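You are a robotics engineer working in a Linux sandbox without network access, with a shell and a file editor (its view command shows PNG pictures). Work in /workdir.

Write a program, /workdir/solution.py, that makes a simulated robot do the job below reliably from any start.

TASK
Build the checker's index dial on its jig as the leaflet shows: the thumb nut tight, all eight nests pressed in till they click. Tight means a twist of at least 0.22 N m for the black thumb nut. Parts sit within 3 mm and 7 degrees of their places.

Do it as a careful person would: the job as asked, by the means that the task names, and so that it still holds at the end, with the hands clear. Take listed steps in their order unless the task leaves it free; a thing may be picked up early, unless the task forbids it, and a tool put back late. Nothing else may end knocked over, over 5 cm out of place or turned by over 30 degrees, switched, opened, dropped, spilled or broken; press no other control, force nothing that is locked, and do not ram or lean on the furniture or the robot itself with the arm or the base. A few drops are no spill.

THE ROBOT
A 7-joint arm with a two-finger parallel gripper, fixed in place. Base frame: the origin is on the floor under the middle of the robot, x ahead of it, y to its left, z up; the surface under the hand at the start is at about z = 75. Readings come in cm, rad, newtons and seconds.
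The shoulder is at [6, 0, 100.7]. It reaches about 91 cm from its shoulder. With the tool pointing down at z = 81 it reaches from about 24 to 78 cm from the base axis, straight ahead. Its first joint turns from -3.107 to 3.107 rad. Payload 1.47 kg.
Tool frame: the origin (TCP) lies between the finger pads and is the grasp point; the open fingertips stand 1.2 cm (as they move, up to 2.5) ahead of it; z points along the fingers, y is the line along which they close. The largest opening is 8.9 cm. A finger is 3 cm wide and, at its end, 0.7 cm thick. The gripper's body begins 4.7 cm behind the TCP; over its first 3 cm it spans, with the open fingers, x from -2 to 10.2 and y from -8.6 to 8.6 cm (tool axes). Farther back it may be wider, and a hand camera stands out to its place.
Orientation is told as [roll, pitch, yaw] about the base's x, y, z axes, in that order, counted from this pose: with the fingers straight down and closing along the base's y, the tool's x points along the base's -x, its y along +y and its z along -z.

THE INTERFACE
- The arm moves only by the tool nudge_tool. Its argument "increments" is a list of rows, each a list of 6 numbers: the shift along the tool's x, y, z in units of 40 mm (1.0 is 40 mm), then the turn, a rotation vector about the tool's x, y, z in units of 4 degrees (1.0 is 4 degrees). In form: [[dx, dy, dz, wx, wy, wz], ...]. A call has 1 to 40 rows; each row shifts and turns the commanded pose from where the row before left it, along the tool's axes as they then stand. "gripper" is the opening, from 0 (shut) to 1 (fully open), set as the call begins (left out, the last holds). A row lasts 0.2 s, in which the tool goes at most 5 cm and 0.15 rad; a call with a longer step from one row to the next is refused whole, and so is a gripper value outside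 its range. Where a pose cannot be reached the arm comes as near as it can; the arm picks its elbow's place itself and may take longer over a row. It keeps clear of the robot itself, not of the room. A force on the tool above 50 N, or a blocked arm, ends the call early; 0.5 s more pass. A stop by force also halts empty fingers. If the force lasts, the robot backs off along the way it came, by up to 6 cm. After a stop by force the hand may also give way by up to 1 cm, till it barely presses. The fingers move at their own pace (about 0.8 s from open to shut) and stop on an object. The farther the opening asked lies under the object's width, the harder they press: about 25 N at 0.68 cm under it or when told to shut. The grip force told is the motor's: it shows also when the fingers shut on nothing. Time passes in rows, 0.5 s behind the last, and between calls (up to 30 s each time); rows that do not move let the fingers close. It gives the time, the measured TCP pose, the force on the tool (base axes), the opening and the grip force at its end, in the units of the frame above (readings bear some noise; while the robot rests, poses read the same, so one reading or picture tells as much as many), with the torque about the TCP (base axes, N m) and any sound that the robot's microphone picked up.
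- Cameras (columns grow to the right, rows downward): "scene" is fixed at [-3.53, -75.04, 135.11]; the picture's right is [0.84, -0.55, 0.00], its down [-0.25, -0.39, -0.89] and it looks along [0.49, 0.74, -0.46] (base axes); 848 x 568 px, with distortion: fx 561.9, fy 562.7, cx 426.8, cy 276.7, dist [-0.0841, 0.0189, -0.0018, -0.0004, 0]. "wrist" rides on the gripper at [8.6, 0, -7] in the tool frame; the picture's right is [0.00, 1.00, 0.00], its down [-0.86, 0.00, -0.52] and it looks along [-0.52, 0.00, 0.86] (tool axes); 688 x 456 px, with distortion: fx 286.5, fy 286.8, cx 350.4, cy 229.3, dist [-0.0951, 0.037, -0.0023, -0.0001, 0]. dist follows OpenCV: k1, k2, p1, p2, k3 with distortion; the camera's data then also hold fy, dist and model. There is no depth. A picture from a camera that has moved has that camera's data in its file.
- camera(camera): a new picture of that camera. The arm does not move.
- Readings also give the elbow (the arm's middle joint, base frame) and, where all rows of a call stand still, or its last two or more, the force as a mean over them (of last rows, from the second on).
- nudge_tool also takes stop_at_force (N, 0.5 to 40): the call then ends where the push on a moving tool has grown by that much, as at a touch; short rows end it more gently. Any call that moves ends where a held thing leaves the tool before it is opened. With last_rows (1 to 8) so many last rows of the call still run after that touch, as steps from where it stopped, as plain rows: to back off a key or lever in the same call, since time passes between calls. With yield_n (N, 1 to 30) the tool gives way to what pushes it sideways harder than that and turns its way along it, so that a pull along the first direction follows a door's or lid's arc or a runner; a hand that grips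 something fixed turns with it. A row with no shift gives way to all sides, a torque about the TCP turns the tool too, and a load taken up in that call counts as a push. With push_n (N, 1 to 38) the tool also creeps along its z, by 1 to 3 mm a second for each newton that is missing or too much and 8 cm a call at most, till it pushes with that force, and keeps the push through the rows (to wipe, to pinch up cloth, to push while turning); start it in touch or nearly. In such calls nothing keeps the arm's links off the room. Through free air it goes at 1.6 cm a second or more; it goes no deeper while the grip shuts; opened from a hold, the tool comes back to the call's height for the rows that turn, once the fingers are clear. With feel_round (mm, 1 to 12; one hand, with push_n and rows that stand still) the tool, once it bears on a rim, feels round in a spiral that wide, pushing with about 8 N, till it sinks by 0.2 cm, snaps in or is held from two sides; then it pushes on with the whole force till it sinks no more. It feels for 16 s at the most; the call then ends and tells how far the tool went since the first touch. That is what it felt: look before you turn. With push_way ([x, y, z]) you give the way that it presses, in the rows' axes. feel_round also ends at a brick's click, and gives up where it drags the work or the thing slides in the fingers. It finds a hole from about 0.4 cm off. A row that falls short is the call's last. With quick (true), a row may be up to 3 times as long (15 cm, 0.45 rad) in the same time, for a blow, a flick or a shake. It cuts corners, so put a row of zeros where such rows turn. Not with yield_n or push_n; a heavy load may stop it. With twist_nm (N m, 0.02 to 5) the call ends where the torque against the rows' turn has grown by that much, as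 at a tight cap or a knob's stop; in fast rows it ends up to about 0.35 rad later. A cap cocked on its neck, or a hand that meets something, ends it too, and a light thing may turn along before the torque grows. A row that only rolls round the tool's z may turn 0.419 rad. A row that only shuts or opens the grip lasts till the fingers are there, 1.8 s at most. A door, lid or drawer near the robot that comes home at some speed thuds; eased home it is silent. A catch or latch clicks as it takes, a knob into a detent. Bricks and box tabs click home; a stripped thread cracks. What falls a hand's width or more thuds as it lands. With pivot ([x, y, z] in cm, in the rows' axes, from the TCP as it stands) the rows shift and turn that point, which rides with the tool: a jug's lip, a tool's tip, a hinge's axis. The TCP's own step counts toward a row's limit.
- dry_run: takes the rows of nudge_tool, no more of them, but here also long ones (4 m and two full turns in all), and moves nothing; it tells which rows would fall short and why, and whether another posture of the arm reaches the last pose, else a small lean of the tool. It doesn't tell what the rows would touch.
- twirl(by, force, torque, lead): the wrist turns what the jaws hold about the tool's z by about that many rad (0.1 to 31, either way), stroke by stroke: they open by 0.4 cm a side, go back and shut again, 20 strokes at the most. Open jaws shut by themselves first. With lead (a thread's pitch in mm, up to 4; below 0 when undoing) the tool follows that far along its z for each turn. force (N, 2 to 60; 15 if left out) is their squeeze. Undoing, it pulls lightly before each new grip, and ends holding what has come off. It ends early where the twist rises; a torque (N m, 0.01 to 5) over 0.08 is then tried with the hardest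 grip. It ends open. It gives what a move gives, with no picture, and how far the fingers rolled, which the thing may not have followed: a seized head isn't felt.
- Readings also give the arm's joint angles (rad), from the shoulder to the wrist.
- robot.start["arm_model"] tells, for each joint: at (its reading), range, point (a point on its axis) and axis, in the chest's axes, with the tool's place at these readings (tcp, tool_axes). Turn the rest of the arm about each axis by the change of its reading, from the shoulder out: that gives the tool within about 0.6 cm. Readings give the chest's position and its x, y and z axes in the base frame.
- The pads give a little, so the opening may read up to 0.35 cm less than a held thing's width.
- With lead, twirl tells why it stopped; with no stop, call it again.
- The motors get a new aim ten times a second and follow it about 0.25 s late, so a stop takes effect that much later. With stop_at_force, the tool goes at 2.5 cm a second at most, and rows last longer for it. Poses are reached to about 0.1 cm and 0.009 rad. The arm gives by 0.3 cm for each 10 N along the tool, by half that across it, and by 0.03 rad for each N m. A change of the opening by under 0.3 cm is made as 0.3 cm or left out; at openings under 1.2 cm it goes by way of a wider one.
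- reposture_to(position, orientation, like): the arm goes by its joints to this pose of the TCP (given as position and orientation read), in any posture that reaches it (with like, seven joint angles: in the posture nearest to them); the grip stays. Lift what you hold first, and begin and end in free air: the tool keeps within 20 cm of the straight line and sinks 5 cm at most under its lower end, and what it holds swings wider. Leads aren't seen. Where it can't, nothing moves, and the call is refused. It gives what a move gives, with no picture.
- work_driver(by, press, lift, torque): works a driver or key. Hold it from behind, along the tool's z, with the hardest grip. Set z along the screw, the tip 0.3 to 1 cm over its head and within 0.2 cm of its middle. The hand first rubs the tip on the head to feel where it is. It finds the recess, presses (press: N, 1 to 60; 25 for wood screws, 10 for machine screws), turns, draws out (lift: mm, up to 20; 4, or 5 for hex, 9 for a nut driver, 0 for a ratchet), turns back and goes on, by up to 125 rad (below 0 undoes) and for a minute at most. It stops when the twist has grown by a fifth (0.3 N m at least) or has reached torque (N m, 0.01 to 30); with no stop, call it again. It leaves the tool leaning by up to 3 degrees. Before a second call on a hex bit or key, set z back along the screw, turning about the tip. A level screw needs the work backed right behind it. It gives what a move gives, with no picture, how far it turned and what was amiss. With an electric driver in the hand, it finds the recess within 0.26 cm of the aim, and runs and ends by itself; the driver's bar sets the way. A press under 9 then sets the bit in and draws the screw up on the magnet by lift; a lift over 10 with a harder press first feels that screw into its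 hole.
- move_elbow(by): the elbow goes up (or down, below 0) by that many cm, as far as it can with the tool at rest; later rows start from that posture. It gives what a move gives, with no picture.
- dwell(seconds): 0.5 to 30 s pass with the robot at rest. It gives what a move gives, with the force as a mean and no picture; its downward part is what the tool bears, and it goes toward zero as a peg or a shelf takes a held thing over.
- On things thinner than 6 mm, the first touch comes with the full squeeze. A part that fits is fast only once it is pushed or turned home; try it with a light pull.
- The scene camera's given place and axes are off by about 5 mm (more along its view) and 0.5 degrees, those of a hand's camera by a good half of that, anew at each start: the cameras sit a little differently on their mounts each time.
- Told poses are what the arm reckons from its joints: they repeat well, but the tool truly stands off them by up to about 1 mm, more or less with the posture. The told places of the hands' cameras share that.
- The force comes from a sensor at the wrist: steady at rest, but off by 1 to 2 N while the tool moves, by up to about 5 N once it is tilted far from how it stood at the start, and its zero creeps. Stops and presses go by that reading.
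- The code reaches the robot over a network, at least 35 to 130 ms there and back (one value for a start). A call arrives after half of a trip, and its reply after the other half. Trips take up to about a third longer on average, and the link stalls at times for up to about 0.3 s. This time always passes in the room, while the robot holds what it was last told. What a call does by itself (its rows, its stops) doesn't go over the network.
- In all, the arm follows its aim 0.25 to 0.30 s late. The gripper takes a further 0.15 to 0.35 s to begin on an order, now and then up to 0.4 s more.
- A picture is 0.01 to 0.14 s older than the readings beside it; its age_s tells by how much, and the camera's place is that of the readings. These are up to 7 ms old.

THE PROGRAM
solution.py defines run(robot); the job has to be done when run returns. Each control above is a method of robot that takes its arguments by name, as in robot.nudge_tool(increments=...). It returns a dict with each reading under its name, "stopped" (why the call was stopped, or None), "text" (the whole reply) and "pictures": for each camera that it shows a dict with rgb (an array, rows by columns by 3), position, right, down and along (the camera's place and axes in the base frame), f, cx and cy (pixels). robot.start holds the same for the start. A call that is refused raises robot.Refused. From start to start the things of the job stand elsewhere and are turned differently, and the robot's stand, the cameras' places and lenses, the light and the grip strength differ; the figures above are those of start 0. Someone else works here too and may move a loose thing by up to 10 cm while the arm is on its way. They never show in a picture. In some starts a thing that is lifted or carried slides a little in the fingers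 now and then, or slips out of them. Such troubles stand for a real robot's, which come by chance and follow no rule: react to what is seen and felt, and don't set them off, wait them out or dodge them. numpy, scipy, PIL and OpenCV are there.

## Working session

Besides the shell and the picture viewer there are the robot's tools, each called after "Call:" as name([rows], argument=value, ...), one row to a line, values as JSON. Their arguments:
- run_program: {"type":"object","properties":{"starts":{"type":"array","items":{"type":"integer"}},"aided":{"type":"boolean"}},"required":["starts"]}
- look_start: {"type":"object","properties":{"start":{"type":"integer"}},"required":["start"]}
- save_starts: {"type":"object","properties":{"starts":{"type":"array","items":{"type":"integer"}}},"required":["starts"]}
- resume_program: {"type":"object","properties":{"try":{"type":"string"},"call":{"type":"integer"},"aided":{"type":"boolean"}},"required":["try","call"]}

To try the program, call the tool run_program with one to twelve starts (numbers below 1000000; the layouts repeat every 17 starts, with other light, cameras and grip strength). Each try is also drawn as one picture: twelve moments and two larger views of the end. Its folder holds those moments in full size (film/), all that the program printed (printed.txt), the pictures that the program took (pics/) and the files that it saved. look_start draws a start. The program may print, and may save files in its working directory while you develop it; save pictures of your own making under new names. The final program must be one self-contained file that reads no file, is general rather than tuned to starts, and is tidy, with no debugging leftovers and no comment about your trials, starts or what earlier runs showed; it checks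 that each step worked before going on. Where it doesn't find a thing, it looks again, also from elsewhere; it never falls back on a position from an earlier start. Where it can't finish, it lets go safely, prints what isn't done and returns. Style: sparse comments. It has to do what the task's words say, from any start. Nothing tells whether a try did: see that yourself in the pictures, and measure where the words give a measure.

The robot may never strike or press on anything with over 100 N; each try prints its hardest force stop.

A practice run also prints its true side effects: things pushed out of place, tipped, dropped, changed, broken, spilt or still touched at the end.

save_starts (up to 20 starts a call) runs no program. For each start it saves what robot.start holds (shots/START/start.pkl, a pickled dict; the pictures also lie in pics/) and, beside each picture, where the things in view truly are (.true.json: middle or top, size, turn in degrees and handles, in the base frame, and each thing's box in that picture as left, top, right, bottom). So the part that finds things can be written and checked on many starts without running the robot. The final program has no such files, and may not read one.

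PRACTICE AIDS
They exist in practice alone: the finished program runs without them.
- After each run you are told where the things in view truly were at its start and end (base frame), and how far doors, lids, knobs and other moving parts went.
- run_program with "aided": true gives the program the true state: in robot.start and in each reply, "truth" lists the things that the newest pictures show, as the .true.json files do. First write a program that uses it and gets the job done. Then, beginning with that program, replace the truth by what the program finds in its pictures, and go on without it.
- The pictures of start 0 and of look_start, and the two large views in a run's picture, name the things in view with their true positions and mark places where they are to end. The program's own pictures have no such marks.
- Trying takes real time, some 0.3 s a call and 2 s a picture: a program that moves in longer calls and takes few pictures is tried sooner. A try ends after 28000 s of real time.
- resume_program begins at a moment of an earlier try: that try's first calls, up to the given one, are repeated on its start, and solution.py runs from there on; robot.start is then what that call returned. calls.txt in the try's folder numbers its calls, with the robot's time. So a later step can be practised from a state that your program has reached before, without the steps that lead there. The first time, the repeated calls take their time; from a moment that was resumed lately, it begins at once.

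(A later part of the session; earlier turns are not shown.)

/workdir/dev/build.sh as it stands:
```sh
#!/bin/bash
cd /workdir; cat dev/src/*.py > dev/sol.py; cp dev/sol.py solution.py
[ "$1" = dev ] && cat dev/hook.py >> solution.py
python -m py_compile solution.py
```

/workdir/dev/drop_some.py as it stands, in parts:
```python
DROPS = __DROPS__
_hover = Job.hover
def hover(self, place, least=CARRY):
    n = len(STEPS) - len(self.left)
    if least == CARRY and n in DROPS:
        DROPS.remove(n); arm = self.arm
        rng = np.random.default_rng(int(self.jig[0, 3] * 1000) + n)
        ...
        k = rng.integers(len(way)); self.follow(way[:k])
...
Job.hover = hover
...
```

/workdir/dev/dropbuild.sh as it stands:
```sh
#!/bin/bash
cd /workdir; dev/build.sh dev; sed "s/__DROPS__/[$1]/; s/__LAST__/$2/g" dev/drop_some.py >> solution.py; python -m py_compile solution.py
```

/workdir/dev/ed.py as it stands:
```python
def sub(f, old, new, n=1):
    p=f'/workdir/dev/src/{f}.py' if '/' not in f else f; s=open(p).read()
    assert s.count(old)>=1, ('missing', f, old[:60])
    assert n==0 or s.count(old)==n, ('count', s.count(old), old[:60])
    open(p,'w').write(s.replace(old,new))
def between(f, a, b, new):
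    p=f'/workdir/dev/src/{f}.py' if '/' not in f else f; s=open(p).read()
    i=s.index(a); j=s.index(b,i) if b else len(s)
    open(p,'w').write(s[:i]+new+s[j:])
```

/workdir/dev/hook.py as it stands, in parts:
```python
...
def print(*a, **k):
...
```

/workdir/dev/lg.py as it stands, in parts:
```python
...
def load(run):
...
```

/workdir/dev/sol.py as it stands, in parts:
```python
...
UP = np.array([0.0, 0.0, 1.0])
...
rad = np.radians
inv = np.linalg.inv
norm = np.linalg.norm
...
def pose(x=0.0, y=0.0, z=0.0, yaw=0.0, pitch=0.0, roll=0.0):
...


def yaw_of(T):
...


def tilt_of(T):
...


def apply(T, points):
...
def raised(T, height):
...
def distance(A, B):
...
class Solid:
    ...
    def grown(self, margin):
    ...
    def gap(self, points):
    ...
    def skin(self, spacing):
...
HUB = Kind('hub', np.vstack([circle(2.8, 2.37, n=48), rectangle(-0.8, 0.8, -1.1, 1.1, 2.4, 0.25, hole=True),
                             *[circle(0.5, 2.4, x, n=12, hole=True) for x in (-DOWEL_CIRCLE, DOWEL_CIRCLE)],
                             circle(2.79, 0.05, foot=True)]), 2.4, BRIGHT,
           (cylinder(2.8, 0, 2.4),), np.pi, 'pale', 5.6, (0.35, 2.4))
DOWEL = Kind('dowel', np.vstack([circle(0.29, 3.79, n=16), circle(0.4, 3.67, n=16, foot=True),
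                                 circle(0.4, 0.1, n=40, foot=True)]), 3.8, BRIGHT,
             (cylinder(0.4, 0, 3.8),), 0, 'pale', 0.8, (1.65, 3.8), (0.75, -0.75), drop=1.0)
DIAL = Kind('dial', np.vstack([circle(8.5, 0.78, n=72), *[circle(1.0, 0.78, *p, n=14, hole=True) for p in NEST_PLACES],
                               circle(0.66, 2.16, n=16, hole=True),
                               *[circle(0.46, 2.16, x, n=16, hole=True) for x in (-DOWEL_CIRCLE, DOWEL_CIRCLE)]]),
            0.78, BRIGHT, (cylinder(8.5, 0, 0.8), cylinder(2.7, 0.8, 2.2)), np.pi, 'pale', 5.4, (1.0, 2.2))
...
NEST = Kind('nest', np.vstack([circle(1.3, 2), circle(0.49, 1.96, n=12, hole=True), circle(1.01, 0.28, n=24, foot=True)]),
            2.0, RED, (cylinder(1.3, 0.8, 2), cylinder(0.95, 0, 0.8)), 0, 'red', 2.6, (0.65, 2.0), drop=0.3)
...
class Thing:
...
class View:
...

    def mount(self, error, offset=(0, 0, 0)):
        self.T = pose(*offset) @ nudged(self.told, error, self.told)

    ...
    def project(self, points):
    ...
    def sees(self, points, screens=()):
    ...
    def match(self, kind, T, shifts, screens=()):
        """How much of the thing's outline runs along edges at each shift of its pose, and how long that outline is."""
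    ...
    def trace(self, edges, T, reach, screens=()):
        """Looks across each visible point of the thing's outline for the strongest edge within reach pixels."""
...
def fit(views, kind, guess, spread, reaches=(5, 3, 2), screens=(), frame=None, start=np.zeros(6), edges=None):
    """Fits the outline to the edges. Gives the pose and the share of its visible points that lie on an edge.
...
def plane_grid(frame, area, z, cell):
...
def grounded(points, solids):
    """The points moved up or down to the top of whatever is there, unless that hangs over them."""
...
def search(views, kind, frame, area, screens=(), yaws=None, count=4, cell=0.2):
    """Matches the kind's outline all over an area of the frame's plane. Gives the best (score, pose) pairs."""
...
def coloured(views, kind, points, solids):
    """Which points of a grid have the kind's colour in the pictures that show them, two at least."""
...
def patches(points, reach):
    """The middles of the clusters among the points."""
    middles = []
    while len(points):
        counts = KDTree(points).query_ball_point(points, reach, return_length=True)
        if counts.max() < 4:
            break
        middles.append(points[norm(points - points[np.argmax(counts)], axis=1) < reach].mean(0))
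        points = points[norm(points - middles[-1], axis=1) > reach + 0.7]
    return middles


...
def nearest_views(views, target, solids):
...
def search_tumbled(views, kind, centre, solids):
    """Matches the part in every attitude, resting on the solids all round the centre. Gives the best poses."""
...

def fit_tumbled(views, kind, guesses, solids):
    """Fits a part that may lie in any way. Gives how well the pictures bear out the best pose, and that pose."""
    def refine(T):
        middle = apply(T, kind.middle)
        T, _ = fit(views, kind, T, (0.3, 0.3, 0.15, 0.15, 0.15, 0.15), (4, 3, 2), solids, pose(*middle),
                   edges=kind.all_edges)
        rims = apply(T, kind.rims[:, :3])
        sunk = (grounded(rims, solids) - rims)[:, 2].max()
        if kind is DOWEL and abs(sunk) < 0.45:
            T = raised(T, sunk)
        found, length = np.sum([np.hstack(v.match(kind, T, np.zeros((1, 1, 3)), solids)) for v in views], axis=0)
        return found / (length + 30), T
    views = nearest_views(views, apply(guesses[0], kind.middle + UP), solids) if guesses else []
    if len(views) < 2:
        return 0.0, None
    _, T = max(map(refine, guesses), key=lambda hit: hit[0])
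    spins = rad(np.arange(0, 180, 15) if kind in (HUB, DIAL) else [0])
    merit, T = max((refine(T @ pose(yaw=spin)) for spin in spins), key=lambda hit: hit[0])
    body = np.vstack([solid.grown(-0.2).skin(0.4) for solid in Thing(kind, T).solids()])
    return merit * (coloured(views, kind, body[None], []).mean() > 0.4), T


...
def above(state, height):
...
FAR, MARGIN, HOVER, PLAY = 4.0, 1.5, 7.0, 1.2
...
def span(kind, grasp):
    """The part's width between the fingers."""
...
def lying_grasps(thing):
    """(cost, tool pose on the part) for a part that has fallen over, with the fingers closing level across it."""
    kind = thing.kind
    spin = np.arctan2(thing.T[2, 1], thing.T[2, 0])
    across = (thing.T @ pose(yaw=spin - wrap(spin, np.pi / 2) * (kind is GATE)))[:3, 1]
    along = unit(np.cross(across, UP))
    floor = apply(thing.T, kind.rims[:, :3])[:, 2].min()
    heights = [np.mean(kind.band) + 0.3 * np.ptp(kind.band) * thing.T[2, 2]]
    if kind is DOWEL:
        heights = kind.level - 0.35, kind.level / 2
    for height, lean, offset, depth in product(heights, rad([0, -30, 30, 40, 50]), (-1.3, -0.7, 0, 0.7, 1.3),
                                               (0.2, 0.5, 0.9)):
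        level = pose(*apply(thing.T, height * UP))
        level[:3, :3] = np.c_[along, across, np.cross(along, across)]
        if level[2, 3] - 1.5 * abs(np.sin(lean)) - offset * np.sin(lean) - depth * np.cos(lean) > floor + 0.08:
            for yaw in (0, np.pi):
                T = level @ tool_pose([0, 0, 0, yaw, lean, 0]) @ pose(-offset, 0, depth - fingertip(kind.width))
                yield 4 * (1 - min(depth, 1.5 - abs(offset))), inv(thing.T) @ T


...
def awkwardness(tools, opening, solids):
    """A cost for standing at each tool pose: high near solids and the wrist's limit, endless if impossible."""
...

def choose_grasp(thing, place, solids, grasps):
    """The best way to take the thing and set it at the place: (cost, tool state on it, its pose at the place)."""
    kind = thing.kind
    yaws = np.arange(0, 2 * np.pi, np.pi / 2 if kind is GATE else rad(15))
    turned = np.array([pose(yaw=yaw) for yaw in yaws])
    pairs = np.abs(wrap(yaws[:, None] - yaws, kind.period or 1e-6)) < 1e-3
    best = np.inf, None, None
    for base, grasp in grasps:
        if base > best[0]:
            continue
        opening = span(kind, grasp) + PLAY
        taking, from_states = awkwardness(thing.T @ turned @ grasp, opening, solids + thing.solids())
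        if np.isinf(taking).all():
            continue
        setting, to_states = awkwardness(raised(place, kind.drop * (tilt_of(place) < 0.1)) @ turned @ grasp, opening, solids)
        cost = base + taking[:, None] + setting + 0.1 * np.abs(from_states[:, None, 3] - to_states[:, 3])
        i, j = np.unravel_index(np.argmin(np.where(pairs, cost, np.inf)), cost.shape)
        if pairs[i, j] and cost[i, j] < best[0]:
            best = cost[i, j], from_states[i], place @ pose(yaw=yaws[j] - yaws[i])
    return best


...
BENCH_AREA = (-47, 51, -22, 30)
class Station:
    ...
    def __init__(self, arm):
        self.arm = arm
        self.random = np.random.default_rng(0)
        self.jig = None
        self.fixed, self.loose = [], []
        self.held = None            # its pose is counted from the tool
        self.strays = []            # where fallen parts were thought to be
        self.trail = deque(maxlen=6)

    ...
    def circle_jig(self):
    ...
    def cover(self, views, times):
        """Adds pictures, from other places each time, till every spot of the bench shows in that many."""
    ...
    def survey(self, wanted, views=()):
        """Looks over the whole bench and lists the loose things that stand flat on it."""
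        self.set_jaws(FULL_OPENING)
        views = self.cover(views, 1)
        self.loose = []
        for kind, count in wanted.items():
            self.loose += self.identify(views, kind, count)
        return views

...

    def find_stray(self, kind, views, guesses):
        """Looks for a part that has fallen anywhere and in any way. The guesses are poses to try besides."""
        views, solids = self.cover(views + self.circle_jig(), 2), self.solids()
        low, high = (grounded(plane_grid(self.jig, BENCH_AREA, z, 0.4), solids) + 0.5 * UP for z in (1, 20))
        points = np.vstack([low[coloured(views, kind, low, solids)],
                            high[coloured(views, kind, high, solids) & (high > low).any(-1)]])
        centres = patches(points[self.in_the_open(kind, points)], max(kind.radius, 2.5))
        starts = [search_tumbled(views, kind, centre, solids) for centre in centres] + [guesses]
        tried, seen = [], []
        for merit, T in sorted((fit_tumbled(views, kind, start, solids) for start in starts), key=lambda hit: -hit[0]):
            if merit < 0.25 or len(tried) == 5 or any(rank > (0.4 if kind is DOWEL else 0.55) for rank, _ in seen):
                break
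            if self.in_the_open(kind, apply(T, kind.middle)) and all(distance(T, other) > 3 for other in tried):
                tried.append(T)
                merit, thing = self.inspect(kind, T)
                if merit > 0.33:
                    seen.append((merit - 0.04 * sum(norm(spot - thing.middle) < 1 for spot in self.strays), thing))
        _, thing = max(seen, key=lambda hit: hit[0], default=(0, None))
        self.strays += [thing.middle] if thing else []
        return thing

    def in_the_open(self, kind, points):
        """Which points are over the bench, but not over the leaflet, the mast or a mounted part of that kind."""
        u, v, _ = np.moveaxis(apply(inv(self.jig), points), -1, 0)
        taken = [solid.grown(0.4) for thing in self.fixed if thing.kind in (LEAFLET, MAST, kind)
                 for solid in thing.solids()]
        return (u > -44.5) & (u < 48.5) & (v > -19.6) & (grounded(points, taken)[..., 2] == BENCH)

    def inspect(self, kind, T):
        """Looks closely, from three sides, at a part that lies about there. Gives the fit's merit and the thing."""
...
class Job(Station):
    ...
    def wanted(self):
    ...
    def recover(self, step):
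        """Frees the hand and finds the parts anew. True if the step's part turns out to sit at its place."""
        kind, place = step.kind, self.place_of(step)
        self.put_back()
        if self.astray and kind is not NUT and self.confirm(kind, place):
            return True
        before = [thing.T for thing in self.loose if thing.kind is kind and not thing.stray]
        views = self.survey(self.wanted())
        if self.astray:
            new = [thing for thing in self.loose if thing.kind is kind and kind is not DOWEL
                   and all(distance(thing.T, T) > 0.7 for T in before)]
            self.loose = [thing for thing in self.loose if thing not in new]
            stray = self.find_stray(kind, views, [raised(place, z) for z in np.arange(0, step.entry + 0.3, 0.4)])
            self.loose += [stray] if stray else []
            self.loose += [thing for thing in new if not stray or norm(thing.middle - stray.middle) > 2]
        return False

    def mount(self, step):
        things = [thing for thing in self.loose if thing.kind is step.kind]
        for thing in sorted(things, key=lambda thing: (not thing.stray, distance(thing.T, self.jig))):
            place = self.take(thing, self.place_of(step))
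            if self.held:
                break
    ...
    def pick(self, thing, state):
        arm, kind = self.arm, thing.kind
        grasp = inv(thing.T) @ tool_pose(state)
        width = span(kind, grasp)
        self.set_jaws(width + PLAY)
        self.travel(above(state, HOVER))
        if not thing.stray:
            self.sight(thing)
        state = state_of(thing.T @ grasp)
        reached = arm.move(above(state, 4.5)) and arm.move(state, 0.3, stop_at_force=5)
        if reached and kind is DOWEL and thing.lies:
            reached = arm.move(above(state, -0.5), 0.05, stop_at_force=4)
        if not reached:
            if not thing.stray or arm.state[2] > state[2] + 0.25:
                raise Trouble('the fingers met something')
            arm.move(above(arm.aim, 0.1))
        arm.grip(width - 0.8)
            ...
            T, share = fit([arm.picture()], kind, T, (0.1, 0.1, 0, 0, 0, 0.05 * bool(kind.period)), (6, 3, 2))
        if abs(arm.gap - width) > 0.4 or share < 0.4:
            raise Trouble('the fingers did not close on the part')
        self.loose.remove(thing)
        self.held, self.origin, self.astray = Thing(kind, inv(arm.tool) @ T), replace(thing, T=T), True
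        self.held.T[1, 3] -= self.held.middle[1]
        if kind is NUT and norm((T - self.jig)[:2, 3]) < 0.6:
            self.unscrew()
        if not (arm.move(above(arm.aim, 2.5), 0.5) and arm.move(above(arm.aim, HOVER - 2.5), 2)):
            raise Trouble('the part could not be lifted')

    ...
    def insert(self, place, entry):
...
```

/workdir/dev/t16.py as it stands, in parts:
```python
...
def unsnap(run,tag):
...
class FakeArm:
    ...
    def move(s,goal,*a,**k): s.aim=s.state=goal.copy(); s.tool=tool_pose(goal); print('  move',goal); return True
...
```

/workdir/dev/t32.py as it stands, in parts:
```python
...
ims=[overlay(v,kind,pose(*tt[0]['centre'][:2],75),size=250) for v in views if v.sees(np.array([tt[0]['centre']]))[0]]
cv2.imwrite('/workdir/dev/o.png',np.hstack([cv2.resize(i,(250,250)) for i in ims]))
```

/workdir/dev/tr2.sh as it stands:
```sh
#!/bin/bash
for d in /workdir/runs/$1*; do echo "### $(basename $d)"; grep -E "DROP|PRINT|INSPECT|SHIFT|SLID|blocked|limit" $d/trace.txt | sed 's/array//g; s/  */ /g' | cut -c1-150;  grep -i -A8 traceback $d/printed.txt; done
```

```bash
cd /workdir; for s in 27 29; do echo "#### $s"; sed -n '/== dowel 1/,$p' runs/030_start$s/trace.txt | grep -v -E "INSPECT.*dowel 0.[01]|^survey|touch -0\.[89]" | sed 's/array//g; s/  */ /g' | cut -c1-170 | head -64; done; for s in 26 28 30 31; do echo "#### $s";  grep -E "DROP|PRINT d|INSPECT.*dowel 0.[2-9]|SHIFT|SLID" runs/030_start$s/trace.txt | sed 's/array//g; s/  */ /g' | cut -c1-150; done
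```

```text
#### 27
== dowel 1 in the hub t=174.8
 pick [21.58 8.07 0.5 ] turn [41. -8.]
 fit sight #21 dowel block 0.91 [0.02 0.04 0. ] [ 0. 0. -0.5]
 fit sight #21 dowel block 0.90 [-0.07 0.03 0. ] [ 0. 0. -0.5]
 held [-0.44 0.01 4.43] 0.81
 DROP at [14.62 5.68 8.84]
PRINT dowel 1 in the hub: dropped on purpose
 PUT BACK 206.8 None 2.29
 touch -0.77
 INSPECT #38 dowel 0.51 (([14.91, 6.59, 0.39]), 87, True) ('steel dowel', ([-0.05, 0.08, 0.01]), 90)
== dowel 1 in the hub t=429.9
 SHIFT to [ 13. -13. 0.69] tilt [87. 90.]
 pick [13.68 5.14 0.29] turn [169. -0.]
 ! 450.5 None stopped in row 6: the force on the tool passed its limit at gap 0.0
PRINT dowel 1 in the hub: the part could not be lifted
 PUT BACK 450.5 [13.98 5.5 0.86] 0.0
 INSPECT #56 dowel 0.50 (([14.55, 6.8 , 0.36]), 89, True) ('steel dowel', ([0.14, 0.03, 0.04]), 90)
== dowel 1 in the hub t=667.5
PRINT dowel 1 in the hub: there is no room for the hand
 PUT BACK 667.5 None 8.83
 INSPECT #73 dowel 0.56 (([14.57, 6.97, 0.37]), 87, True) ('steel dowel', ([-0.03, 0.04, 0.03]), 90)
== dowel 1 in the hub t=869.3
 SHIFT to [ 13. -13. 0.69] tilt [87. 90.]
 pick [15.77 8.43 0.29] turn [170. 0.]
 held [ 2.95 -0.01 2.39] 0.81
 release [ 13.14 -13.03 0.46] [-0.1, 0.1, 1.0]
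 INSPECT #76 dowel 0.56 (([ 14.92, -13.2 , 0.41]), 90, True) ('steel dowel', ([ 0.04, 0.02, -0.01]), 90)
 pick [ 16.82 -13.21 0.42] turn [132. 50.]
 held [ 0.98 -0. 4.98] 0.81
 hand #79 0.94 kept [-0.11 -0.06 -0.06] [ 0.1 -0.9 -0.1] err [ 0.06 -0.03 0.04] tilt 2
 release [-1.86 -0.03 4.09] [0.0, 0.3, 0.8]
 touch -0.04
== dowel 2 in the hub t=987.1
 pick [21.59 8.1 0.5 ] turn [41. -8.]
 fit sight #80 dowel block 0.96 [ 0. -0.01 0. ] [0. 0. 0.]
 fit sight #80 dowel block 0.96 [-0. 0.08 0. ] [0. 0. 0.]
 release None [-0.3, -0.3, 0.6]
 held None 0.0
 pick [25.97 8.53 0.5 ] turn [44. -8.]
 fit sight #81 dowel block 0.93 [0.1 0.08 0. ] [0. 0. 0.1]
 fit sight #81 dowel block 0.93 [ 0.01 -0.04 0. ] [0. 0. 0.1]
 held [-0.47 0. 4.46] 0.81
 DROP at [24.23 8.05 7.82]
PRINT dowel 2 in the hub: dropped on purpose
 PUT BACK 1027.4 None 2.29
 INSPECT #106 dowel 0.27 (([-22.52, -11.14, 1.65]), 76, True) ('index dial', ([ 1.72, -2.62, -0.55]), 0)
== dowel 2 in the hub t=1306.6
 pick [21.59 8.1 0.5 ] turn [41. -8.]
 fit sight #109 dowel block 0.96 [-0.03 0.05 0. ] [ 0. 0. -0.1]
 fit sight #109 dowel block 0.96 [-0.02 0.05 0. ] [ 0. 0. -0.1]
PRINT dowel 2 in the hub: the fingers met something
 PUT BACK 1327.3 None 1.95
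 INSPECT #128 dowel 0.40 (([25.3 , 8.46, 2.08]), 80, True) ('steel dowel', ([-0.04, -0.03, 0.12]), 90)
== dowel 2 in the hub t=1644.1
 SHIFT to [ 13. -13. 0.69] tilt [80. 90.]
 pick [27. 9.25 1.74] turn [64. 0.]
 held [-1.31 -1.87 2.51] 3.81
 release [ 12.95 -13.05 0.57] [-0.9, -0.7, 1.2]
 INSPECT #140 dowel 0.51 (([ 14.87, -12.96, 0.4 ]), 90, True) ('steel dowel', ([ 0.1 , -0.13, -0. ]), 90)
 pick [ 16.75 -12.68 0.41] turn [141. 50.]
 held [ 0.95 -0. 4.95] 0.81
 hand #143 0.94 kept [-0.05 -0.14 0.09] [-0. -0. 0.] err [0.07 0.12 0. ] tilt 3
 release [ 1.88 -0.02 4.08] [-0.8, -0.4, 0.6]
 touch -0.02
#### 29
== dowel 1 in the hub t=192.3
 pick [19.49 7.85 0.5 ] turn [282. -8.]
 fit sight #22 dowel block 0.98 [-0. -0.01 0. ] [ 0. 0. -0.2]
 fit sight #22 dowel block 0.98 [ 0. -0.01 0. ] [ 0. 0. -0.2]
 held [-0.5 -0.01 4.36] 0.81
 DROP at [15.64 6.42 8.5 ]
PRINT dowel 1 in the hub: dropped on purpose
 PUT BACK 208.5 None 2.29
 INSPECT #42 dowel 0.40 (([-32.06, 12.93, 0.48]), 87, True) ('black thumb nut', ([-13.54, -5.94, 0.62]), 0)
 INSPECT #45 dowel 0.36 (([-32.08, 12.97, 0.47]), 88, True) ('black thumb nut', ([-13.55, -5.97, 0.63]), 0)
 INSPECT #48 dowel 0.24 (([ 3.61, -4.11, 1.58]), 89, True) ('bronze thrust ring', ([0.36, 5.53, 0.92]), 0)
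== dowel 1 in the hub t=465.1
 SHIFT to [ -8. -10. 0.69] tilt [87. 90.]
 pick [-30.16 12.95 0.39] turn [147. 30.]
PRINT dowel 1 in the hub: the fingers met something
 PUT BACK 475.4 None 4.99
 INSPECT #78 dowel 0.34 (([-32.15, 13.42, 0.53]), 86, True) ('black thumb nut', ([-13.82, -6.34, 0.57]), 0)
== dowel 1 in the hub t=735.9
 SHIFT to [ -8. -10. 0.69] tilt [86. 90.]
 pick [-30.25 13.4 0.39] turn [325. -30.]
PRINT dowel 1 in the hub: the fingers met something
 PUT BACK 754.0 None 4.97
 INSPECT #104 dowel 0.38 (([-32.16, 13.62, 0.48]), 87, True) ('black thumb nut', ([-13.96, -6.49, 0.62]), 0)
 INSPECT #110 dowel 0.24 (([ 3.62, -4.09, 1.59]), 87, True) ('bronze thrust ring', ([0.35, 5.52, 0.91]), 0)
== dowel 1 in the hub t=1020.5
 SHIFT to [ -8. -10. 0.69] tilt [87. 90.]
 pick [-30.26 13.61 0.4 ] turn [326. -30.]
PRINT dowel 1 in the hub: the fingers met something
 PUT BACK 1042.3 None 4.99
 INSPECT #135 dowel 0.29 (([-33.53, 23.12, 0.44]), 89, True) ('black thumb nut', ([-19.7 , -14.18, 0.66]), 0)
 INSPECT #141 dowel 0.34 (([-31.3 , 13.97, 0.99]), 71, True) ('black thumb nut', ([-14.81, -6.13, 0.11]), 0)
== dowel 1 in the hub t=1303.8
 SHIFT to [ -8. -10. 0.69] tilt [71. 90.]
 pick [-29.5 13.97 0.38] turn [234. 1.]
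PRINT dowel 1 in the hub: the fingers met something
 PUT BACK 1328.6 None 2.0
 INSPECT #166 dowel 0.39 (([-32.21, 14.3 , 0.43]), 89, True) ('black thumb nut', ([-14.4 , -7.01, 0.67]), 0)
 INSPECT #169 dowel 0.35 (([-31.38, 14.23, 0.99]), 71, True) ('black thumb nut', ([-14.93, -6.37, 0.11]), 0)
== dowel 1 in the hub t=1646.3
 SHIFT to [ -8. -10. 0.69] tilt [89. 90.]
 pick [-30.31 14.26 0.4 ] turn [326. -30.]
PRINT dowel 1 in the hub: the fingers met something
 PUT BACK 1659.8 None 4.99
 INSPECT #190 dowel 0.38 (([-32.25, 14.28, 0.44]), 89, True) ('black thumb nut', ([-14.36, -7.02, 0.66]), 0)
 INSPECT #199 dowel 0.39 (([-32.25, 14.28, 0.46]), 88, True) ('black thumb nut', ([-14.36, -7.02, 0.64]), 0)
== dowel 1 in the hub t=1954.4
 SHIFT to [-14. -1. 0.69] tilt [88. 90.]
 pick [-30.35 14.25 0.4 ] turn [326. -30.]
PRINT dowel 1 in the hub: the fingers met something
 PUT BACK 1969.2 None 4.97
 INSPECT #223 dowel 0.35 (([-32.23, 14.22, 0.36]), 89, True) ('black thumb nut', ([-14.33, -6.96, 0.74]), 0)
== dowel 1 in the hub t=2219.6
 SHIFT to [-14. -1. 0.69] tilt [89. 90.]
 pick [-30.33 14.17 0.32] turn [326. -30.]
PRINT dowel 1 in the hub: the fingers met something
PRINT Stopping: dowel 1 in the hub failed again and again
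 PUT BACK 2228.8 None 4.99
PRINT Not done: dowel 1 in the hub; dowel 2 in the hub; dial on the dowels; clamp ring on the dial; thumb nut tight; nest 1 clicked in; nest 2 clicked in; nest 3 clicked 
#### 26
 DROP at [ 1.14 1.06 12.23]
PRINT dowel 1 in the hub: dropped on purpose
 INSPECT #36 dowel 0.35 (([-1.01, 1.3 , 5.91]), 87, True) ('steel dowel', ([ 0.11, 0.05, -0.11]), 90)
 DROP at [13.69 4.26 10.03]
PRINT dowel 2 in the hub: dropped on purpose
 INSPECT #70 dowel 0.56 (([20.38, 1.79, 0.43]), 89, True) ('steel dowel', ([ 0. , 0.04, -0.03]), 90)
 SHIFT to [-26. 5. 0.69] tilt [89. 90.]
 INSPECT #73 dowel 0.56 (([-24.3 , 5.09, 0.43]), 89, True) ('steel dowel', ([ 0.13, -0.04, -0.03]), 90)
#### 28
 DROP at [ 3.04 1.34 11.92]
PRINT dowel 1 in the hub: dropped on purpose
 INSPECT #36 dowel 0.48 (([1.91, 1.08, 7.3 ]), 0, True) ('steel dowel', ([-0.04, -0.05, -0. ]), 0)
 DROP at [ 9.78 2.47 11.29]
PRINT dowel 2 in the hub: dropped on purpose
 INSPECT #60 dowel 0.36 (([7.51, 4.06, 1.91]), 80, True) ('steel dowel', ([ 0.09, 0.01, -0.31]), 90)
PRINT dowel 2 in the hub: the part is not in sight
 INSPECT #89 dowel 0.47 (([7.73, 4.46, 1.47]), 86, True) ('steel dowel', ([-0.04, -0.02, 0.13]), 90)
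 SHIFT to [ 7. -13. 0.69] tilt [86. 90.]
 INSPECT #92 dowel 0.58 (([ 9.17, -13.03, 0.43]), 89, True) ('steel dowel', ([-0.17, 0.16, -0.03]), 90)
#### 30
 DROP at [ 0.21 0.58 12.46]
PRINT dowel 1 in the hub: dropped on purpose
PRINT dowel 2 in the hub: the part is not in sight
 INSPECT #83 dowel 0.22 (([ 3.66, -4.22, 1.61]), 89, True) ('bronze thrust ring', ([0.47, 5.63, 0.89]), 0)
PRINT dowel 2 in the hub: the part is not in sight
 INSPECT #105 dowel 0.42 (([-37.61, -3.48, 0.53]), 85, True) ('steel dowel', ([ 0.09, 0.19, -0.13]), 90)
 SHIFT to [ -8. -13. 0.69] tilt [85. 90.]
 INSPECT #108 dowel 0.55 (([ -6.19, -13.38, 0.42]), 89, True) ('steel dowel', ([ 0.21, 0.02, -0.02]), 90)
 DROP at [ -8.08 -13.38 7.47]
PRINT dowel 2 in the hub: dropped on purpose
 INSPECT #128 dowel 0.55 (([ -5.04, -13.5 , 0.4 ]), 90, True) ('steel dowel', ([ 0.19, 0.02, -0. ]), 90)
#### 31
 DROP at [ 2.17 1.06 12.19]
PRINT dowel 1 in the hub: dropped on purpose
 INSPECT #38 dowel 0.44 (([1.12, 0.87, 7.31]), 1, True) ('steel dowel', ([-0.04, 0.03, -0.01]), 0)
 DROP at [23.7 6.93 8.52]
PRINT dowel 2 in the hub: dropped on purpose
 INSPECT #59 dowel 0.50 (([20.23, 1.21, 0.44]), 89, True) ('steel dowel', ([ 0.04, 0.15, -0.04]), 90)
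```

```bash
cd /workdir && cat > dev/t35.py <<'EOF'
from t16 import *
d=pickle.load(open('/workdir/runs/030_start27/log.pkl','rb')); J=np.array(d['joints']); jig=d['jig']
np.set_printoptions(precision=2)
for r in J[(J[:,0]>438)&(J[:,0]<458)]:
    s=r[8:14]; print(r[0],apply(inv(jig),s[:3]).round(2),np.degrees([s[3]-yaw_of(jig),s[4],s[5]]).round(),r[14:18])
d,V=load('030_start29'); rows=[]
for P in (np.array([51.0,35.3,76.9]),apply(d['jig'],[-32.06,12.93,0.48])):
    ims=[]
    for k in range(23,48):
        v=V[k]
        if v.sees(P[None])[0]:
            c=v.project(P); w=int(287*9/norm(v.T[:3,3]-P)); im=cv2.getRectSubPix(v.raw[...,::-1].copy(),(w,w),tuple(c)); im=cv2.resize(im,(200,200),interpolation=cv2.INTER_CUBIC)
            cv2.putText(im,str(k),(3,15),0,0.5,(0,255,255)); ims.append(im)
    ims=(ims+[ims[0]*0]*12)[:12] if not rows else (ims[-6:]+[ims[0]*0]*6)[:6]
    rows+=[np.hstack(ims[i:i+6]) for i in range(0,len(ims),6)]
cv2.imwrite('/workdir/dev/o.png',np.vstack(rows))
EOF
cd dev; python t35.py; grep -E "^[0-9]+ 4[45][0-9]\." ../runs/030_start27/calls.txt
```

```text
439.5 [14.06  5.66  9.71] [230.   0.  -0.] [-0.1   0.3   0.1   2.05]
440.3 [14.06  5.62  7.23] [230.   0.  -0.] [0.2  0.2  0.1  2.05]
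444.1 [14.05  5.54  2.71] [230.   0.  -0.] [-0.3   0.2   0.2   2.05]
446.4 [14.06  5.61  2.54] [230.  -0.   0.] [-0.5   0.1   0.6   2.05]
447.2 [14.05  5.6   2.63] [230.  -0.   0.] [-0.3   0.1   0.1   2.05]
448.6 [14.1   5.83  2.67] [230.   0.   0.] [ 3.7  -1.    0.3   0.93]
450.5 [14.42  6.03  3.28] [230.   3.   0.] [ 3.3 -3.5  0.4  0. ]
452.4 [14.4   6.03  3.29] [230.   3.   0.] [-0.3   0.2   0.3   1.21]
454.4 [14.2   5.83  6.22] [229.   1.  -0.] [-0.2  -0.1   0.    1.21]
456.4 [14.25  5.93 15.56] [229.   1.  -0.] [-0.2   0.1  -0.1   1.21]
252 440.3 s nudge_tool
253 444.1 s nudge_tool
254 446.4 s nudge_tool
255 447.2 s nudge_tool
256 448.6 s nudge_tool
257 450.5 s nudge_tool
258 452.4 s nudge_tool
259 454.4 s nudge_tool
260 456.4 s nudge_tool
261 458.0 s nudge_tool
262 459.5 s nudge_tool
```

View /workdir/dev/o.png

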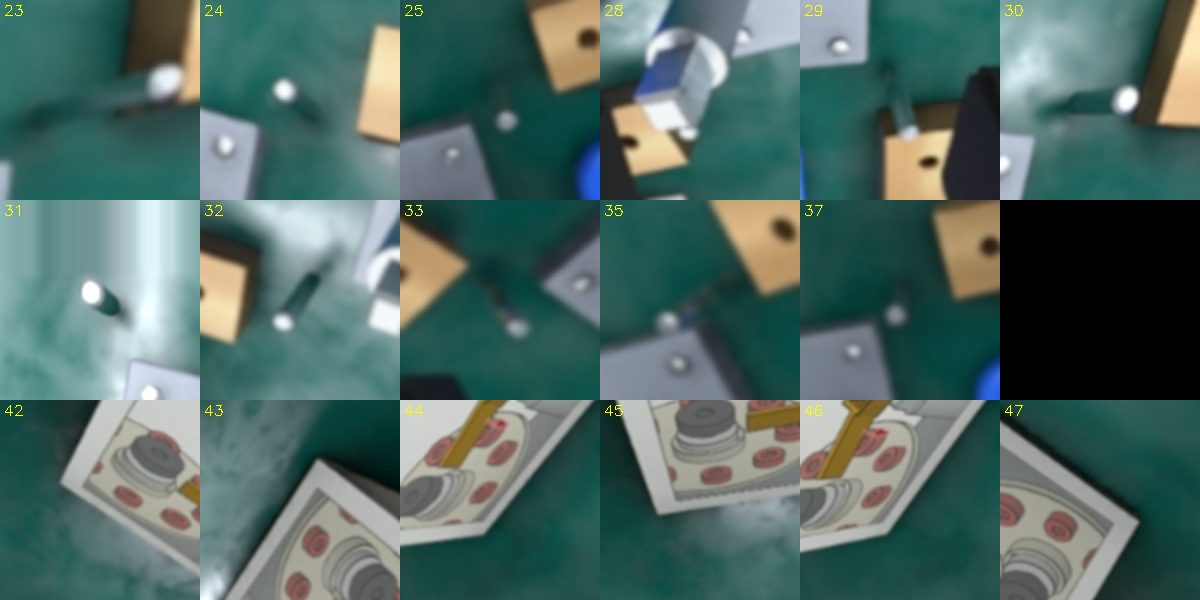

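```bash
cd /workdir; cat > /tmp/e6.py <<'EOF'
import sys; sys.path.insert(0,'/workdir/dev')
from ed import *
sub('e_planning','heights = kind.level - 0.35, kind.level / 2','heights = kind.level - 0.35, kind.level / 2, 0.35')
sub('e_planning','''def choose_grasp(''','''def awkward_to_take(thing, tools, width, solids):
    """The same for taking the thing, with the fingers open round it and shut on it."""
    cost, states = awkwardness(tools, width + PLAY, solids + thing.solids())
    if np.isfinite(cost).any():
        cost = np.maximum(cost, awkwardness(tools, width, solids)[0])
    return cost, states


def choose_grasp(''')
sub('e_planning','''        opening = span(kind, grasp) + PLAY
        taking, from_states = awkwardness(thing.T @ turned @ grasp, opening, solids + thing.solids())
        if np.isinf(taking).all():
            continue
        setting, to_states = awkwardness(raised(place, kind.drop * (tilt_of(place) < 0.1)) @ turned @ grasp, opening, solids)
''','''        width = span(kind, grasp)
        taking, from_states = awkward_to_take(thing, thing.T @ turned @ grasp, width, solids)
        if np.isinf(taking).all():
            continue
        setting, to_states = awkwardness(lowest @ turned @ grasp, width + PLAY, solids)
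''')
sub('e_planning','''    best = np.inf, None, None
''','''    lowest, best = raised(place, kind.drop * (tilt_of(place) < 0.1)), (np.inf, None, None)
''')
sub('e_planning','awkwardness(thing.T @ turned @ grasp, opening, solids + thing.solids())\n        grasp =','awkward_to_take(thing, thing.T @ turned @ grasp, kind.width, solids)\n        grasp =')
sub('g_job','arm.move(above(arm.aim, 2.5), 0.5) and','arm.move(above(arm.aim, 2.5), 0.5, stop_at_force=20) and')
between('c_vision','def fit_tumbled(',None,'''def agreement(views, kind, T, solids):
    """How well the edges in the pictures bear out the part at that pose."""
    found, length = sum((np.hstack(v.match(kind, T, np.zeros((1, 1, 3)), solids)) for v in views), np.zeros(2))
    return found / (length + 30)


def fit_tumbled(views, kind, guesses, solids):
    """Fits a part that may lie in any way. Gives how well the pictures bear out the best pose, and that pose."""
    def refine(T):
        middle = apply(T, kind.middle)
        T, _ = fit(views, kind, T, (0.3, 0.3, 0.15, 0.15, 0.15, 0.15), (4, 3, 2), solids, pose(*middle),
                   edges=kind.all_edges)
        rims = apply(T, kind.rims[:, :3])
        sunk = (grounded(rims, solids) - rims)[:, 2].max()
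        if kind is DOWEL and abs(sunk) < 0.45:
            T = raised(T, sunk)
        return agreement(views, kind, T, solids), T
    views = nearest_views(views, apply(guesses[0], kind.middle + UP), solids) if guesses else []
    if len(views) < 2:
        return 0.0, None
    _, T = max(map(refine, guesses), key=lambda hit: hit[0])
    spins = rad(np.arange(0, 180, 15) if kind in (HUB, DIAL) else [0])
    merit, T = max((refine(T @ pose(yaw=spin)) for spin in spins), key=lambda hit: hit[0])
    body = Thing(kind, T).solids()
    face = np.vstack([solid.grown(-0.2).skin(0.4) for solid in body]) + 0.15 * UP
    face = face[np.min([solid.gap(face + 0.3 * UP) for solid in body], axis=0) > 0]
    return merit * (coloured(views, kind, face[None], []).mean() > 0.4), T
''')
EOF
python /tmp/e6.py && dev/build.sh dev && cat > dev/t36.py <<'EOF'
# offline stray harness: first stage only
from t16 import *
import os,re,sol
def events(run):
    d,V=load(run); D=glob.glob(f'/workdir/runs/{run}*')[0]
    snaps=sorted((int(re.search(r'_(\d+)\.pkl',f)[1]),f[5]!='r',f[5:-4]) for f in os.listdir(D) if f.startswith('snap_') and f[5]!='t')
    tr=open(D+'/trace.txt').read(); ins=[int(x) for x in re.findall(r'INSPECT #(\d+)',tr)]; first=int(re.search(r'survey (\d+)',tr)[1])
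    rs=[s for s in snaps if s[2][0]=='r']
    for t,_,tag in rs:
        nxt=[s for s in snaps if s[2][0]!='r' and s[0]>t+60]
        if not nxt: continue
        a=unsnap(run,tag); j=unsnap(run,nxt[0][2])
        if not a.astray or len(a.left)!=len(j.left): continue
        lo=a.arm.view.n+1; hi=min([i for i in ins if i>lo]+[j.arm.view.n+1])
        kind=j.left[0].kind; j.loose=[t for t in j.loose if not t.stray and (t.kind is not kind or kind in (DOWEL,NEST))]; j.strays=[]
        known=[t.middle for t in j.fixed+j.loose if t.kind is kind]
        nm={'dowel':'steel dowel','dial':'index dial'}.get(kind.name,kind.name)
        tt={tuple(np.round(t['centre'])):t for k in range(lo,hi) for t in d['truth'][k] or [] if nm in t['name'] and 'tray' not in t['name'] and all(norm(t['centre']-m)>.8 for m in known)}
        yield tag,j,kind,V[lo:hi],V[:first],list(tt.values())
if __name__=='__main__':
  for run in sys.argv[1:]:
    last=None
    for tag,j,kind,views,early,tt in events(run):
        if not tt or (last is not None and norm(np.array(tt[0]['centre'])-last)<1 and 'ALL' not in os.environ): continue
        last=np.array(tt[0]['centre']); t0=time.time(); solids=j.solids(); j.early=early
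        hits=j.suspects(kind,views,[])
        print(run,tag,kind.name,len(views),[(apply(inv(j.jig),t['centre']).round(1).tolist(),t['tilt']) for t in tt],f'{time.time()-t0:.0f}s',len(hits))
        for m,T in hits[:4]:
            c=apply(T,kind.middle); e=min(norm(c-t['centre']) for t in tt)
            old=agreement(nearest_views(early,c+UP,solids),kind,T,solids)
            print('     ','TRUE ' if e<1+kind.radius/2 else 'false',f'{m:.2f} old {old:.2f}',apply(inv(j.jig),c).round(1),round(np.degrees(tilt_of(T))),flush=True)
EOF
cat > /tmp/e7.py <<'EOF'
import sys; sys.path.insert(0,'/workdir/dev')
from ed import *
between('f_station','    def find_stray(','    def in_the_open(','''    def suspects(self, kind, views, guesses):
        """(merit, pose) for the places where the pictures seem to show a fallen part; the best first."""
        solids = self.solids()
        low, high = (grounded(plane_grid(self.jig, BENCH_AREA, z, 0.4), solids) + 0.5 * UP for z in (1, 20))
        points = np.vstack([low[coloured(views, kind, low, solids)],
                            high[coloured(views, kind, high, solids) & (high > low).any(-1)]])
        centres = patches(points[self.in_the_open(kind, points)], max(kind.radius, 2.5))
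        starts = [search_tumbled(views, kind, centre, solids) for centre in centres] + [guesses]
        starts += [[T] for _, T in search(views, kind, self.jig, BENCH_AREA, solids, count=6, cell=0.15)]
        hits = [fit_tumbled(views, kind, start, solids) for start in starts]
        hits = [(merit, T) for merit, T in hits if merit > 0.15 and self.in_the_open(kind, apply(T, kind.middle))]
        return sorted(hits, key=lambda hit: -hit[0])

    def find_stray(self, kind, views, guesses):
        """Looks for a part that has fallen anywhere and in any way. The guesses are poses to try besides."""
        tried, seen = [], []
        for _, T in self.suspects(kind, self.cover(views + self.circle_jig(), 2), guesses):
            if len(tried) == 5 or any(rank > (0.4 if kind is DOWEL else 0.55) for rank, _ in seen):
                break
            if all(distance(T, other) > 3 for other in tried):
                tried.append(T)
                merit, thing = self.inspect(kind, T)
                if merit > 0.33:
                    seen.append((merit - 0.04 * sum(norm(spot - thing.middle) < 1 for spot in self.strays), thing))
        _, thing = max(seen, key=lambda hit: hit[0], default=(0, None))
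        self.strays += [thing.middle] if thing else []
        return thing

''')
EOF
python /tmp/e7.py && dev/build.sh dev && cd dev && export OMP_NUM_THREADS=1 && (timeout 560 python t36.py 030_start29 030_start27 030_start26 029_start18 > /tmp/a.txt 2>&1 & timeout 560 python t36.py 030_start28 030_start30 030_start31 > /tmp/b.txt 2>&1; wait); cat /tmp/a.txt /tmp/b.txt
```

```text
030_start29 r2_208 dowel 16 [([15.1, 6.3, 1.9], 0)] 134s 23
      TRUE  0.48 old -0.06 [15.1  6.2  1.9] 1
      false 0.39 old 0.34 [-20.1 -16.9   0.2] 96
      false 0.34 old 0.32 [-33.6  13.7   1.9] 29
      false 0.33 old 0.34 [-31.3  12.9   0.8] 77
030_start27 r2_207 dowel 16 [([14.8, 6.5, 0.4], 90)] 132s 22
      TRUE  0.54 old 0.01 [14.9  6.6  0.5] 87
      false 0.37 old 0.39 [13.1 -3.   1.1] 93
      false 0.30 old 0.25 [-28.   -9.7   0.5] 88
      false 0.30 old 0.33 [-5.6 -3.   1. ] 84
030_start27 r3_1027 dowel 15 [([23.4, 7.7, 3.7], 0)] 136s 19
      false 0.33 old 0.13 [-18.3 -16.9   1. ] 103
      false 0.31 old 0.27 [-5.5 -3.1  1. ] 91
      false 0.27 old 0.29 [ 3.6 -4.1  1.5] 92
      false 0.27 old 0.28 [ 3.6 -4.1  1.6] 92
030_start26 r2_230 dowel 14 [([-1.1, 1.4, 5.8], 90)] 146s 29
      TRUE  0.43 old 0.02 [-1.   1.4  5.9] 88
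      TRUE  0.43 old 0.02 [-1.1  1.4  5.9] 87
      TRUE  0.43 old 0.03 [-1.1  1.4  5.9] 87
      TRUE  0.42 old 0.03 [-1.1  1.4  5.9] 88
030_start28 r2_226 dowel 14 [([1.9, 1.0, 7.3], 0)] 126s 18
      TRUE  0.43 old -0.03 [2.  1.1 7.3] 1
      false 0.36 old 0.02 [27.2 20.2  2.8] 64
      false 0.36 old 0.02 [27.1 20.2  3. ] 63
      false 0.29 old 0.31 [ 3.6 -4.1  1.6] 94
030_start28 r3_502 dowel 15 [([7.6, 4.1, 1.6], 90)] 145s 21
      false 0.52 old 0.49 [15.  21.3  1.8] 92
      TRUE  0.46 old -0.03 [7.4 3.9 1.4] 89
      false 0.30 old 0.24 [-25. -17.   1.] 66
      false 0.30 old 0.29 [-4.   4.6  1. ] 88
030_start30 r2_238 dowel 14 [([-37.7, -3.3, 0.4], 90)] 167s 24
      TRUE  0.51 old -0.03 [-37.5  -3.4   0.7] 88
      TRUE  0.50 old -0.02 [-37.4  -3.4   0.8] 79
      false 0.48 old 0.42 [13.1 -3.   1. ] 89
      false 0.48 old 0.45 [23.6  2.   1.7] 93
```

```bash
cd /workdir && cat > /tmp/e8.py <<'EOF'
import sys; sys.path.insert(0,'/workdir/dev')
from ed import *
between('f_station','    def suspects(','    def in_the_open(','''    def novelty(self, merit, kind, T):
        """What is left of a fit's merit beyond the edges that were there before anything fell."""
        solids = self.solids()
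        views = nearest_views(self.first_views, apply(T, kind.middle) + UP, solids)
        return merit - 0.8 * max(agreement(views, kind, T, solids), 0)

    def suspects(self, kind, views, guesses):
        """(merit, pose) for the places where the pictures seem to show a fallen part; the best first."""
        solids = self.solids()
        low, high = (grounded(plane_grid(self.jig, BENCH_AREA, z, 0.25), solids) for z in (1, 20))
        points = np.vstack([ground[fresh & coloured(views, kind, ground + height * UP, solids)] + 0.5 * UP
                            for ground, fresh in ((low, True), (high, (high > low).any(-1)))
                            for height in (0.5, kind.level - 0.05)])
        centres = patches(points[self.in_the_open(kind, points)], max(kind.radius, 2.5))
        starts = [search_tumbled(views, kind, centre, solids) for centre in centres] + [guesses]
        hits = [fit_tumbled(views, kind, start, solids) for start in starts]
        hits = [(self.novelty(merit, kind, T), T) for merit, T in hits
                if merit > 0.2 and self.in_the_open(kind, apply(T, kind.middle))]
        return sorted((hit for hit in hits if hit[0] > 0.12), key=lambda hit: -hit[0])

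    def find_stray(self, kind, views, guesses):
        """Looks for a part that has fallen anywhere and in any way. The guesses are poses to try besides."""
        tried, seen = [], []
        for _, T in self.suspects(kind, self.cover(views + self.circle_jig(), 2), guesses):
            if len(tried) == 5 or any(rank > 0.35 for rank, _ in seen):
                break
            if all(distance(T, other) > 3 for other in tried):
                tried.append(T)
                merit, thing = self.inspect(kind, T)
                merit = merit > 0.3 and self.novelty(merit, kind, thing.T)
                if merit > 0.22:
                    seen.append((merit - 0.04 * sum(norm(spot - thing.middle) < 1 for spot in self.strays), thing))
        _, thing = max(seen, key=lambda hit: hit[0], default=(0, None))
        self.strays += [thing.middle] if thing else []
        return thing

''')
sub('f_station','''        self.strays = []  ''','''        self.first_views = []
        self.strays = []  ''')
sub('f_station','''        views = self.cover(views, 1)
''','''        views = self.cover(views, 1)
        self.first_views = self.first_views or views
''')
sub('c_vision','if counts.max() < 4:','if counts.max() < 3:')
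between('g_job','''        before = [thing.T''','    def mount(','''        before = [thing.T for thing in self.loose if thing.kind is kind and not thing.stray]
        views = self.survey(self.wanted())
        if self.astray:
            new = [thing for thing in self.loose if thing.kind is kind and kind is not DOWEL
                   and all(distance(thing.T, T) > 0.7 for T in before)]
            merit = 0
            if len(new) == 1:
                self.loose.remove(new[0])
                merit, thing = self.inspect(kind, new[0].T)
            if merit < 0.45:
                guesses = [raised(place, z) for z in np.arange(0, step.entry + 0.3, 0.4)]
                thing = self.find_stray(kind, views, guesses) or (new[0] if len(new) == 1 else None)
            self.loose += [thing] if thing else []
        return False

''')
EOF
python /tmp/e8.py && dev/build.sh dev && cd dev && sed -i 's/j.early=early/j.first_views=early/' t36.py && export OMP_NUM_THREADS=1 && (timeout 1500 python t36.py 030_start29 030_start27 030_start26 029_start18 028_start25 > /tmp/a.txt 2>&1 & timeout 1500 python t36.py 030_start28 030_start30 030_start31 028_start9 > /tmp/b.txt 2>&1; wait); cat /tmp/a.txt /tmp/b.txt
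```

```text
Still running in the background as job /tmp/bash_jobs.1000/acb24ad07ad6 (pid 7460).
```

```bash
cat /tmp/a.txt /tmp/b.txt
```

```text
030_start29 r2_208 dowel 16 [([15.1, 6.3, 1.9], 0)] 203s 6
      TRUE  0.48 old -0.06 [15.1  6.2  1.9] 1
      false 0.19 old 0.05 [-30.1  15.5   0.5] 98
      false 0.19 old 0.18 [26.7 19.9  1.6] 84
      false 0.15 old 0.09 [-26.7 -11.5   2.1] 59
030_start27 r2_207 dowel 16 [([14.8, 6.5, 0.4], 90)] 179s 2
      TRUE  0.53 old 0.01 [14.9  6.6  0.5] 88
      false 0.26 old 0.00 [0.3 0.4 7.7] 11
030_start27 r3_1027 dowel 15 [([23.4, 7.7, 3.7], 0)] 214s 5
      TRUE  0.42 old -0.08 [23.5  7.7  3.7] 0
      false 0.25 old 0.07 [28.4 21.2  2.1] 82
      false 0.17 old 0.16 [-18.  -16.9   0.9] 108
      false 0.16 old 0.12 [-19.8 -17.3   0.7] 106
030_start26 r2_230 dowel 14 [([-1.1, 1.4, 5.8], 90)] 190s 10
      TRUE  0.41 old 0.02 [-1.   1.4  5.9] 88
      TRUE  0.40 old 0.02 [-1.   1.4  5.9] 88
      TRUE  0.40 old 0.02 [-1.   1.4  5.9] 88
      TRUE  0.39 old 0.03 [-1.   1.3  5.7] 92
030_start26 r3_579 dowel 16 [([20.3, 1.8, 0.4], 90)] 209s 5
      TRUE  0.49 old 0.02 [20.3  1.9  0.5] 86
      false 0.25 old 0.06 [25.2 20.1 17.1] 72
      false 0.24 old -0.01 [29.8 19.8 16.2] 76
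      false 0.14 old 0.08 [-25.9  -5.    1.2] 90
029_start18 r2_236 dowel 15 [([5.1, 3.1, 1.6], 90)] 163s 8
      TRUE  0.49 old 0.01 [5.2 2.9 1.6] 90
      TRUE  0.47 old 0.01 [5.1 2.9 1.7] 97
      TRUE  0.46 old -0.00 [5.2 2.8 1.6] 93
      TRUE  0.46 old -0.00 [5.2 2.8 1.6] 91
030_start28 r2_226 dowel 14 [([1.9, 1.0, 7.3], 0)] 254s 9
      TRUE  0.43 old -0.03 [1.9 1.1 7.3] 1
      TRUE  0.43 old -0.03 [2.  1.1 7.3] 1
      TRUE  0.43 old -0.03 [2.  1.1 7.3] 1
      TRUE  0.43 old -0.03 [1.9 1.1 7.3] 1
030_start28 r3_502 dowel 15 [([7.6, 4.1, 1.6], 90)] 228s 10
      TRUE  0.47 old -0.03 [7.4 4.  1.5] 90
      TRUE  0.46 old -0.03 [7.4 3.9 1.5] 89
      false 0.25 old -0.05 [36.1 21.9  0.5] 97
      TRUE  0.23 old 0.00 [6.9 3.4 2. ] 77
030_start30 r2_238 dowel 14 [([-37.7, -3.3, 0.4], 90)] 240s 3
      TRUE  0.52 old -0.01 [-37.5  -3.4   0.8] 99
      TRUE  0.52 old -0.03 [-37.5  -3.4   0.7] 88
      false 0.14 old 0.15 [-24.6  -8.8   2.2] 41
030_start30 r3_1206 dowel 17 [([-4.9, -13.4, 0.4], 90)] 217s 5
      TRUE  0.60 old 0.01 [ -5.  -13.4   0.4] 90
      false 0.22 old 0.12 [-25.7 -15.8  -0. ] 84
      false 0.20 old 0.07 [28.3 21.1  1. ] 71
      false 0.16 old 0.08 [36.6 28.3 -0.2] 98
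030_start31 r2_253 dowel 13 [([1.1, 0.8, 7.3], 0)] 194s 7
      TRUE  0.35 old -0.01 [1.1 0.9 7.3] 0
      TRUE  0.35 old -0.02 [1.1 0.9 7.3] 0
      TRUE  0.35 old -0.02 [1.1 0.9 7.3] 0
      TRUE  0.35 old -0.02 [1.1 0.9 7.3] 0
```

```bash
sed -n '/028_start25/,$p' /tmp/a.txt; sed -n '/030_start31 r3/,$p' /tmp/b.txt; cd /workdir/dev; cat > t37.py <<'EOF'
from t36 import *
import cProfile,pstats
tag,j,kind,views,early,tt=next(events('030_start27')); j.first_views=early
cProfile.run('j.suspects(kind,views,[])','/tmp/prof'); pstats.Stats('/tmp/prof').sort_stats('cumtime').print_stats(22)
EOF
python t37.py | cut -c1-150 | tail -30
```

```text
030_start31 r3_531 dowel 15 [([20.1, 1.2, 0.4], 90)] 216s 5
      TRUE  0.46 old 0.04 [20.1  1.2  0.6] 83
      false 0.15 old 0.12 [-20.7  -7.9   1.7] 74
      false 0.15 old 0.11 [-30.5 -10.4   2.1] 58
      false 0.15 old 0.11 [-30.5 -10.4   2.2] 54
         149587715 function calls (149538951 primitive calls) in 256.878 seconds

   Ordered by: cumulative time
   List reduced from 323 to 22 due to restriction <22>

   ncalls  tottime  percall  cumtime  percall filename:lineno(function)
        1    0.000    0.000  256.878  256.878 {built-in method builtins.exec}
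        1    0.000    0.000  256.878  256.878 <string>:1(<module>)
        1    0.007    0.007  256.878  256.878 /workdir/dev/sol.py:1131(suspects)
       65    5.648    0.087  182.933    2.814 /workdir/dev/sol.py:571(search_tumbled)
    26230   24.888    0.001  174.257    0.007 /workdir/dev/sol.py:369(match)
   450522   68.989    0.000   77.819    0.000 /workdir/dev/sol.py:349(project)
    30850    6.042    0.000   69.509    0.002 /workdir/dev/sol.py:205(all_edges)
       66    0.003    0.000   61.499    0.932 /workdir/dev/sol.py:593(fit_tumbled)
35170/123    0.013    0.000   59.553    0.484 {built-in method builtins.max}
      385    0.011    0.000   59.543    0.155 /workdir/dev/sol.py:595(refine)
      385    0.063    0.000   51.063    0.133 /workdir/dev/sol.py:406(fit)
    33306    4.659    0.000   41.165    0.001 /workdir/dev/sol.py:358(sees)
   763398   13.755    0.000   34.191    0.000 /workdir/dev/sol.py:103(hides)
     4620    0.636    0.000   23.947    0.005 /workdir/dev/sol.py:380(trace)
```

```bash
cd /workdir && dev/dropbuild.sh 0,1,2 3
```

```text
(no output)
```

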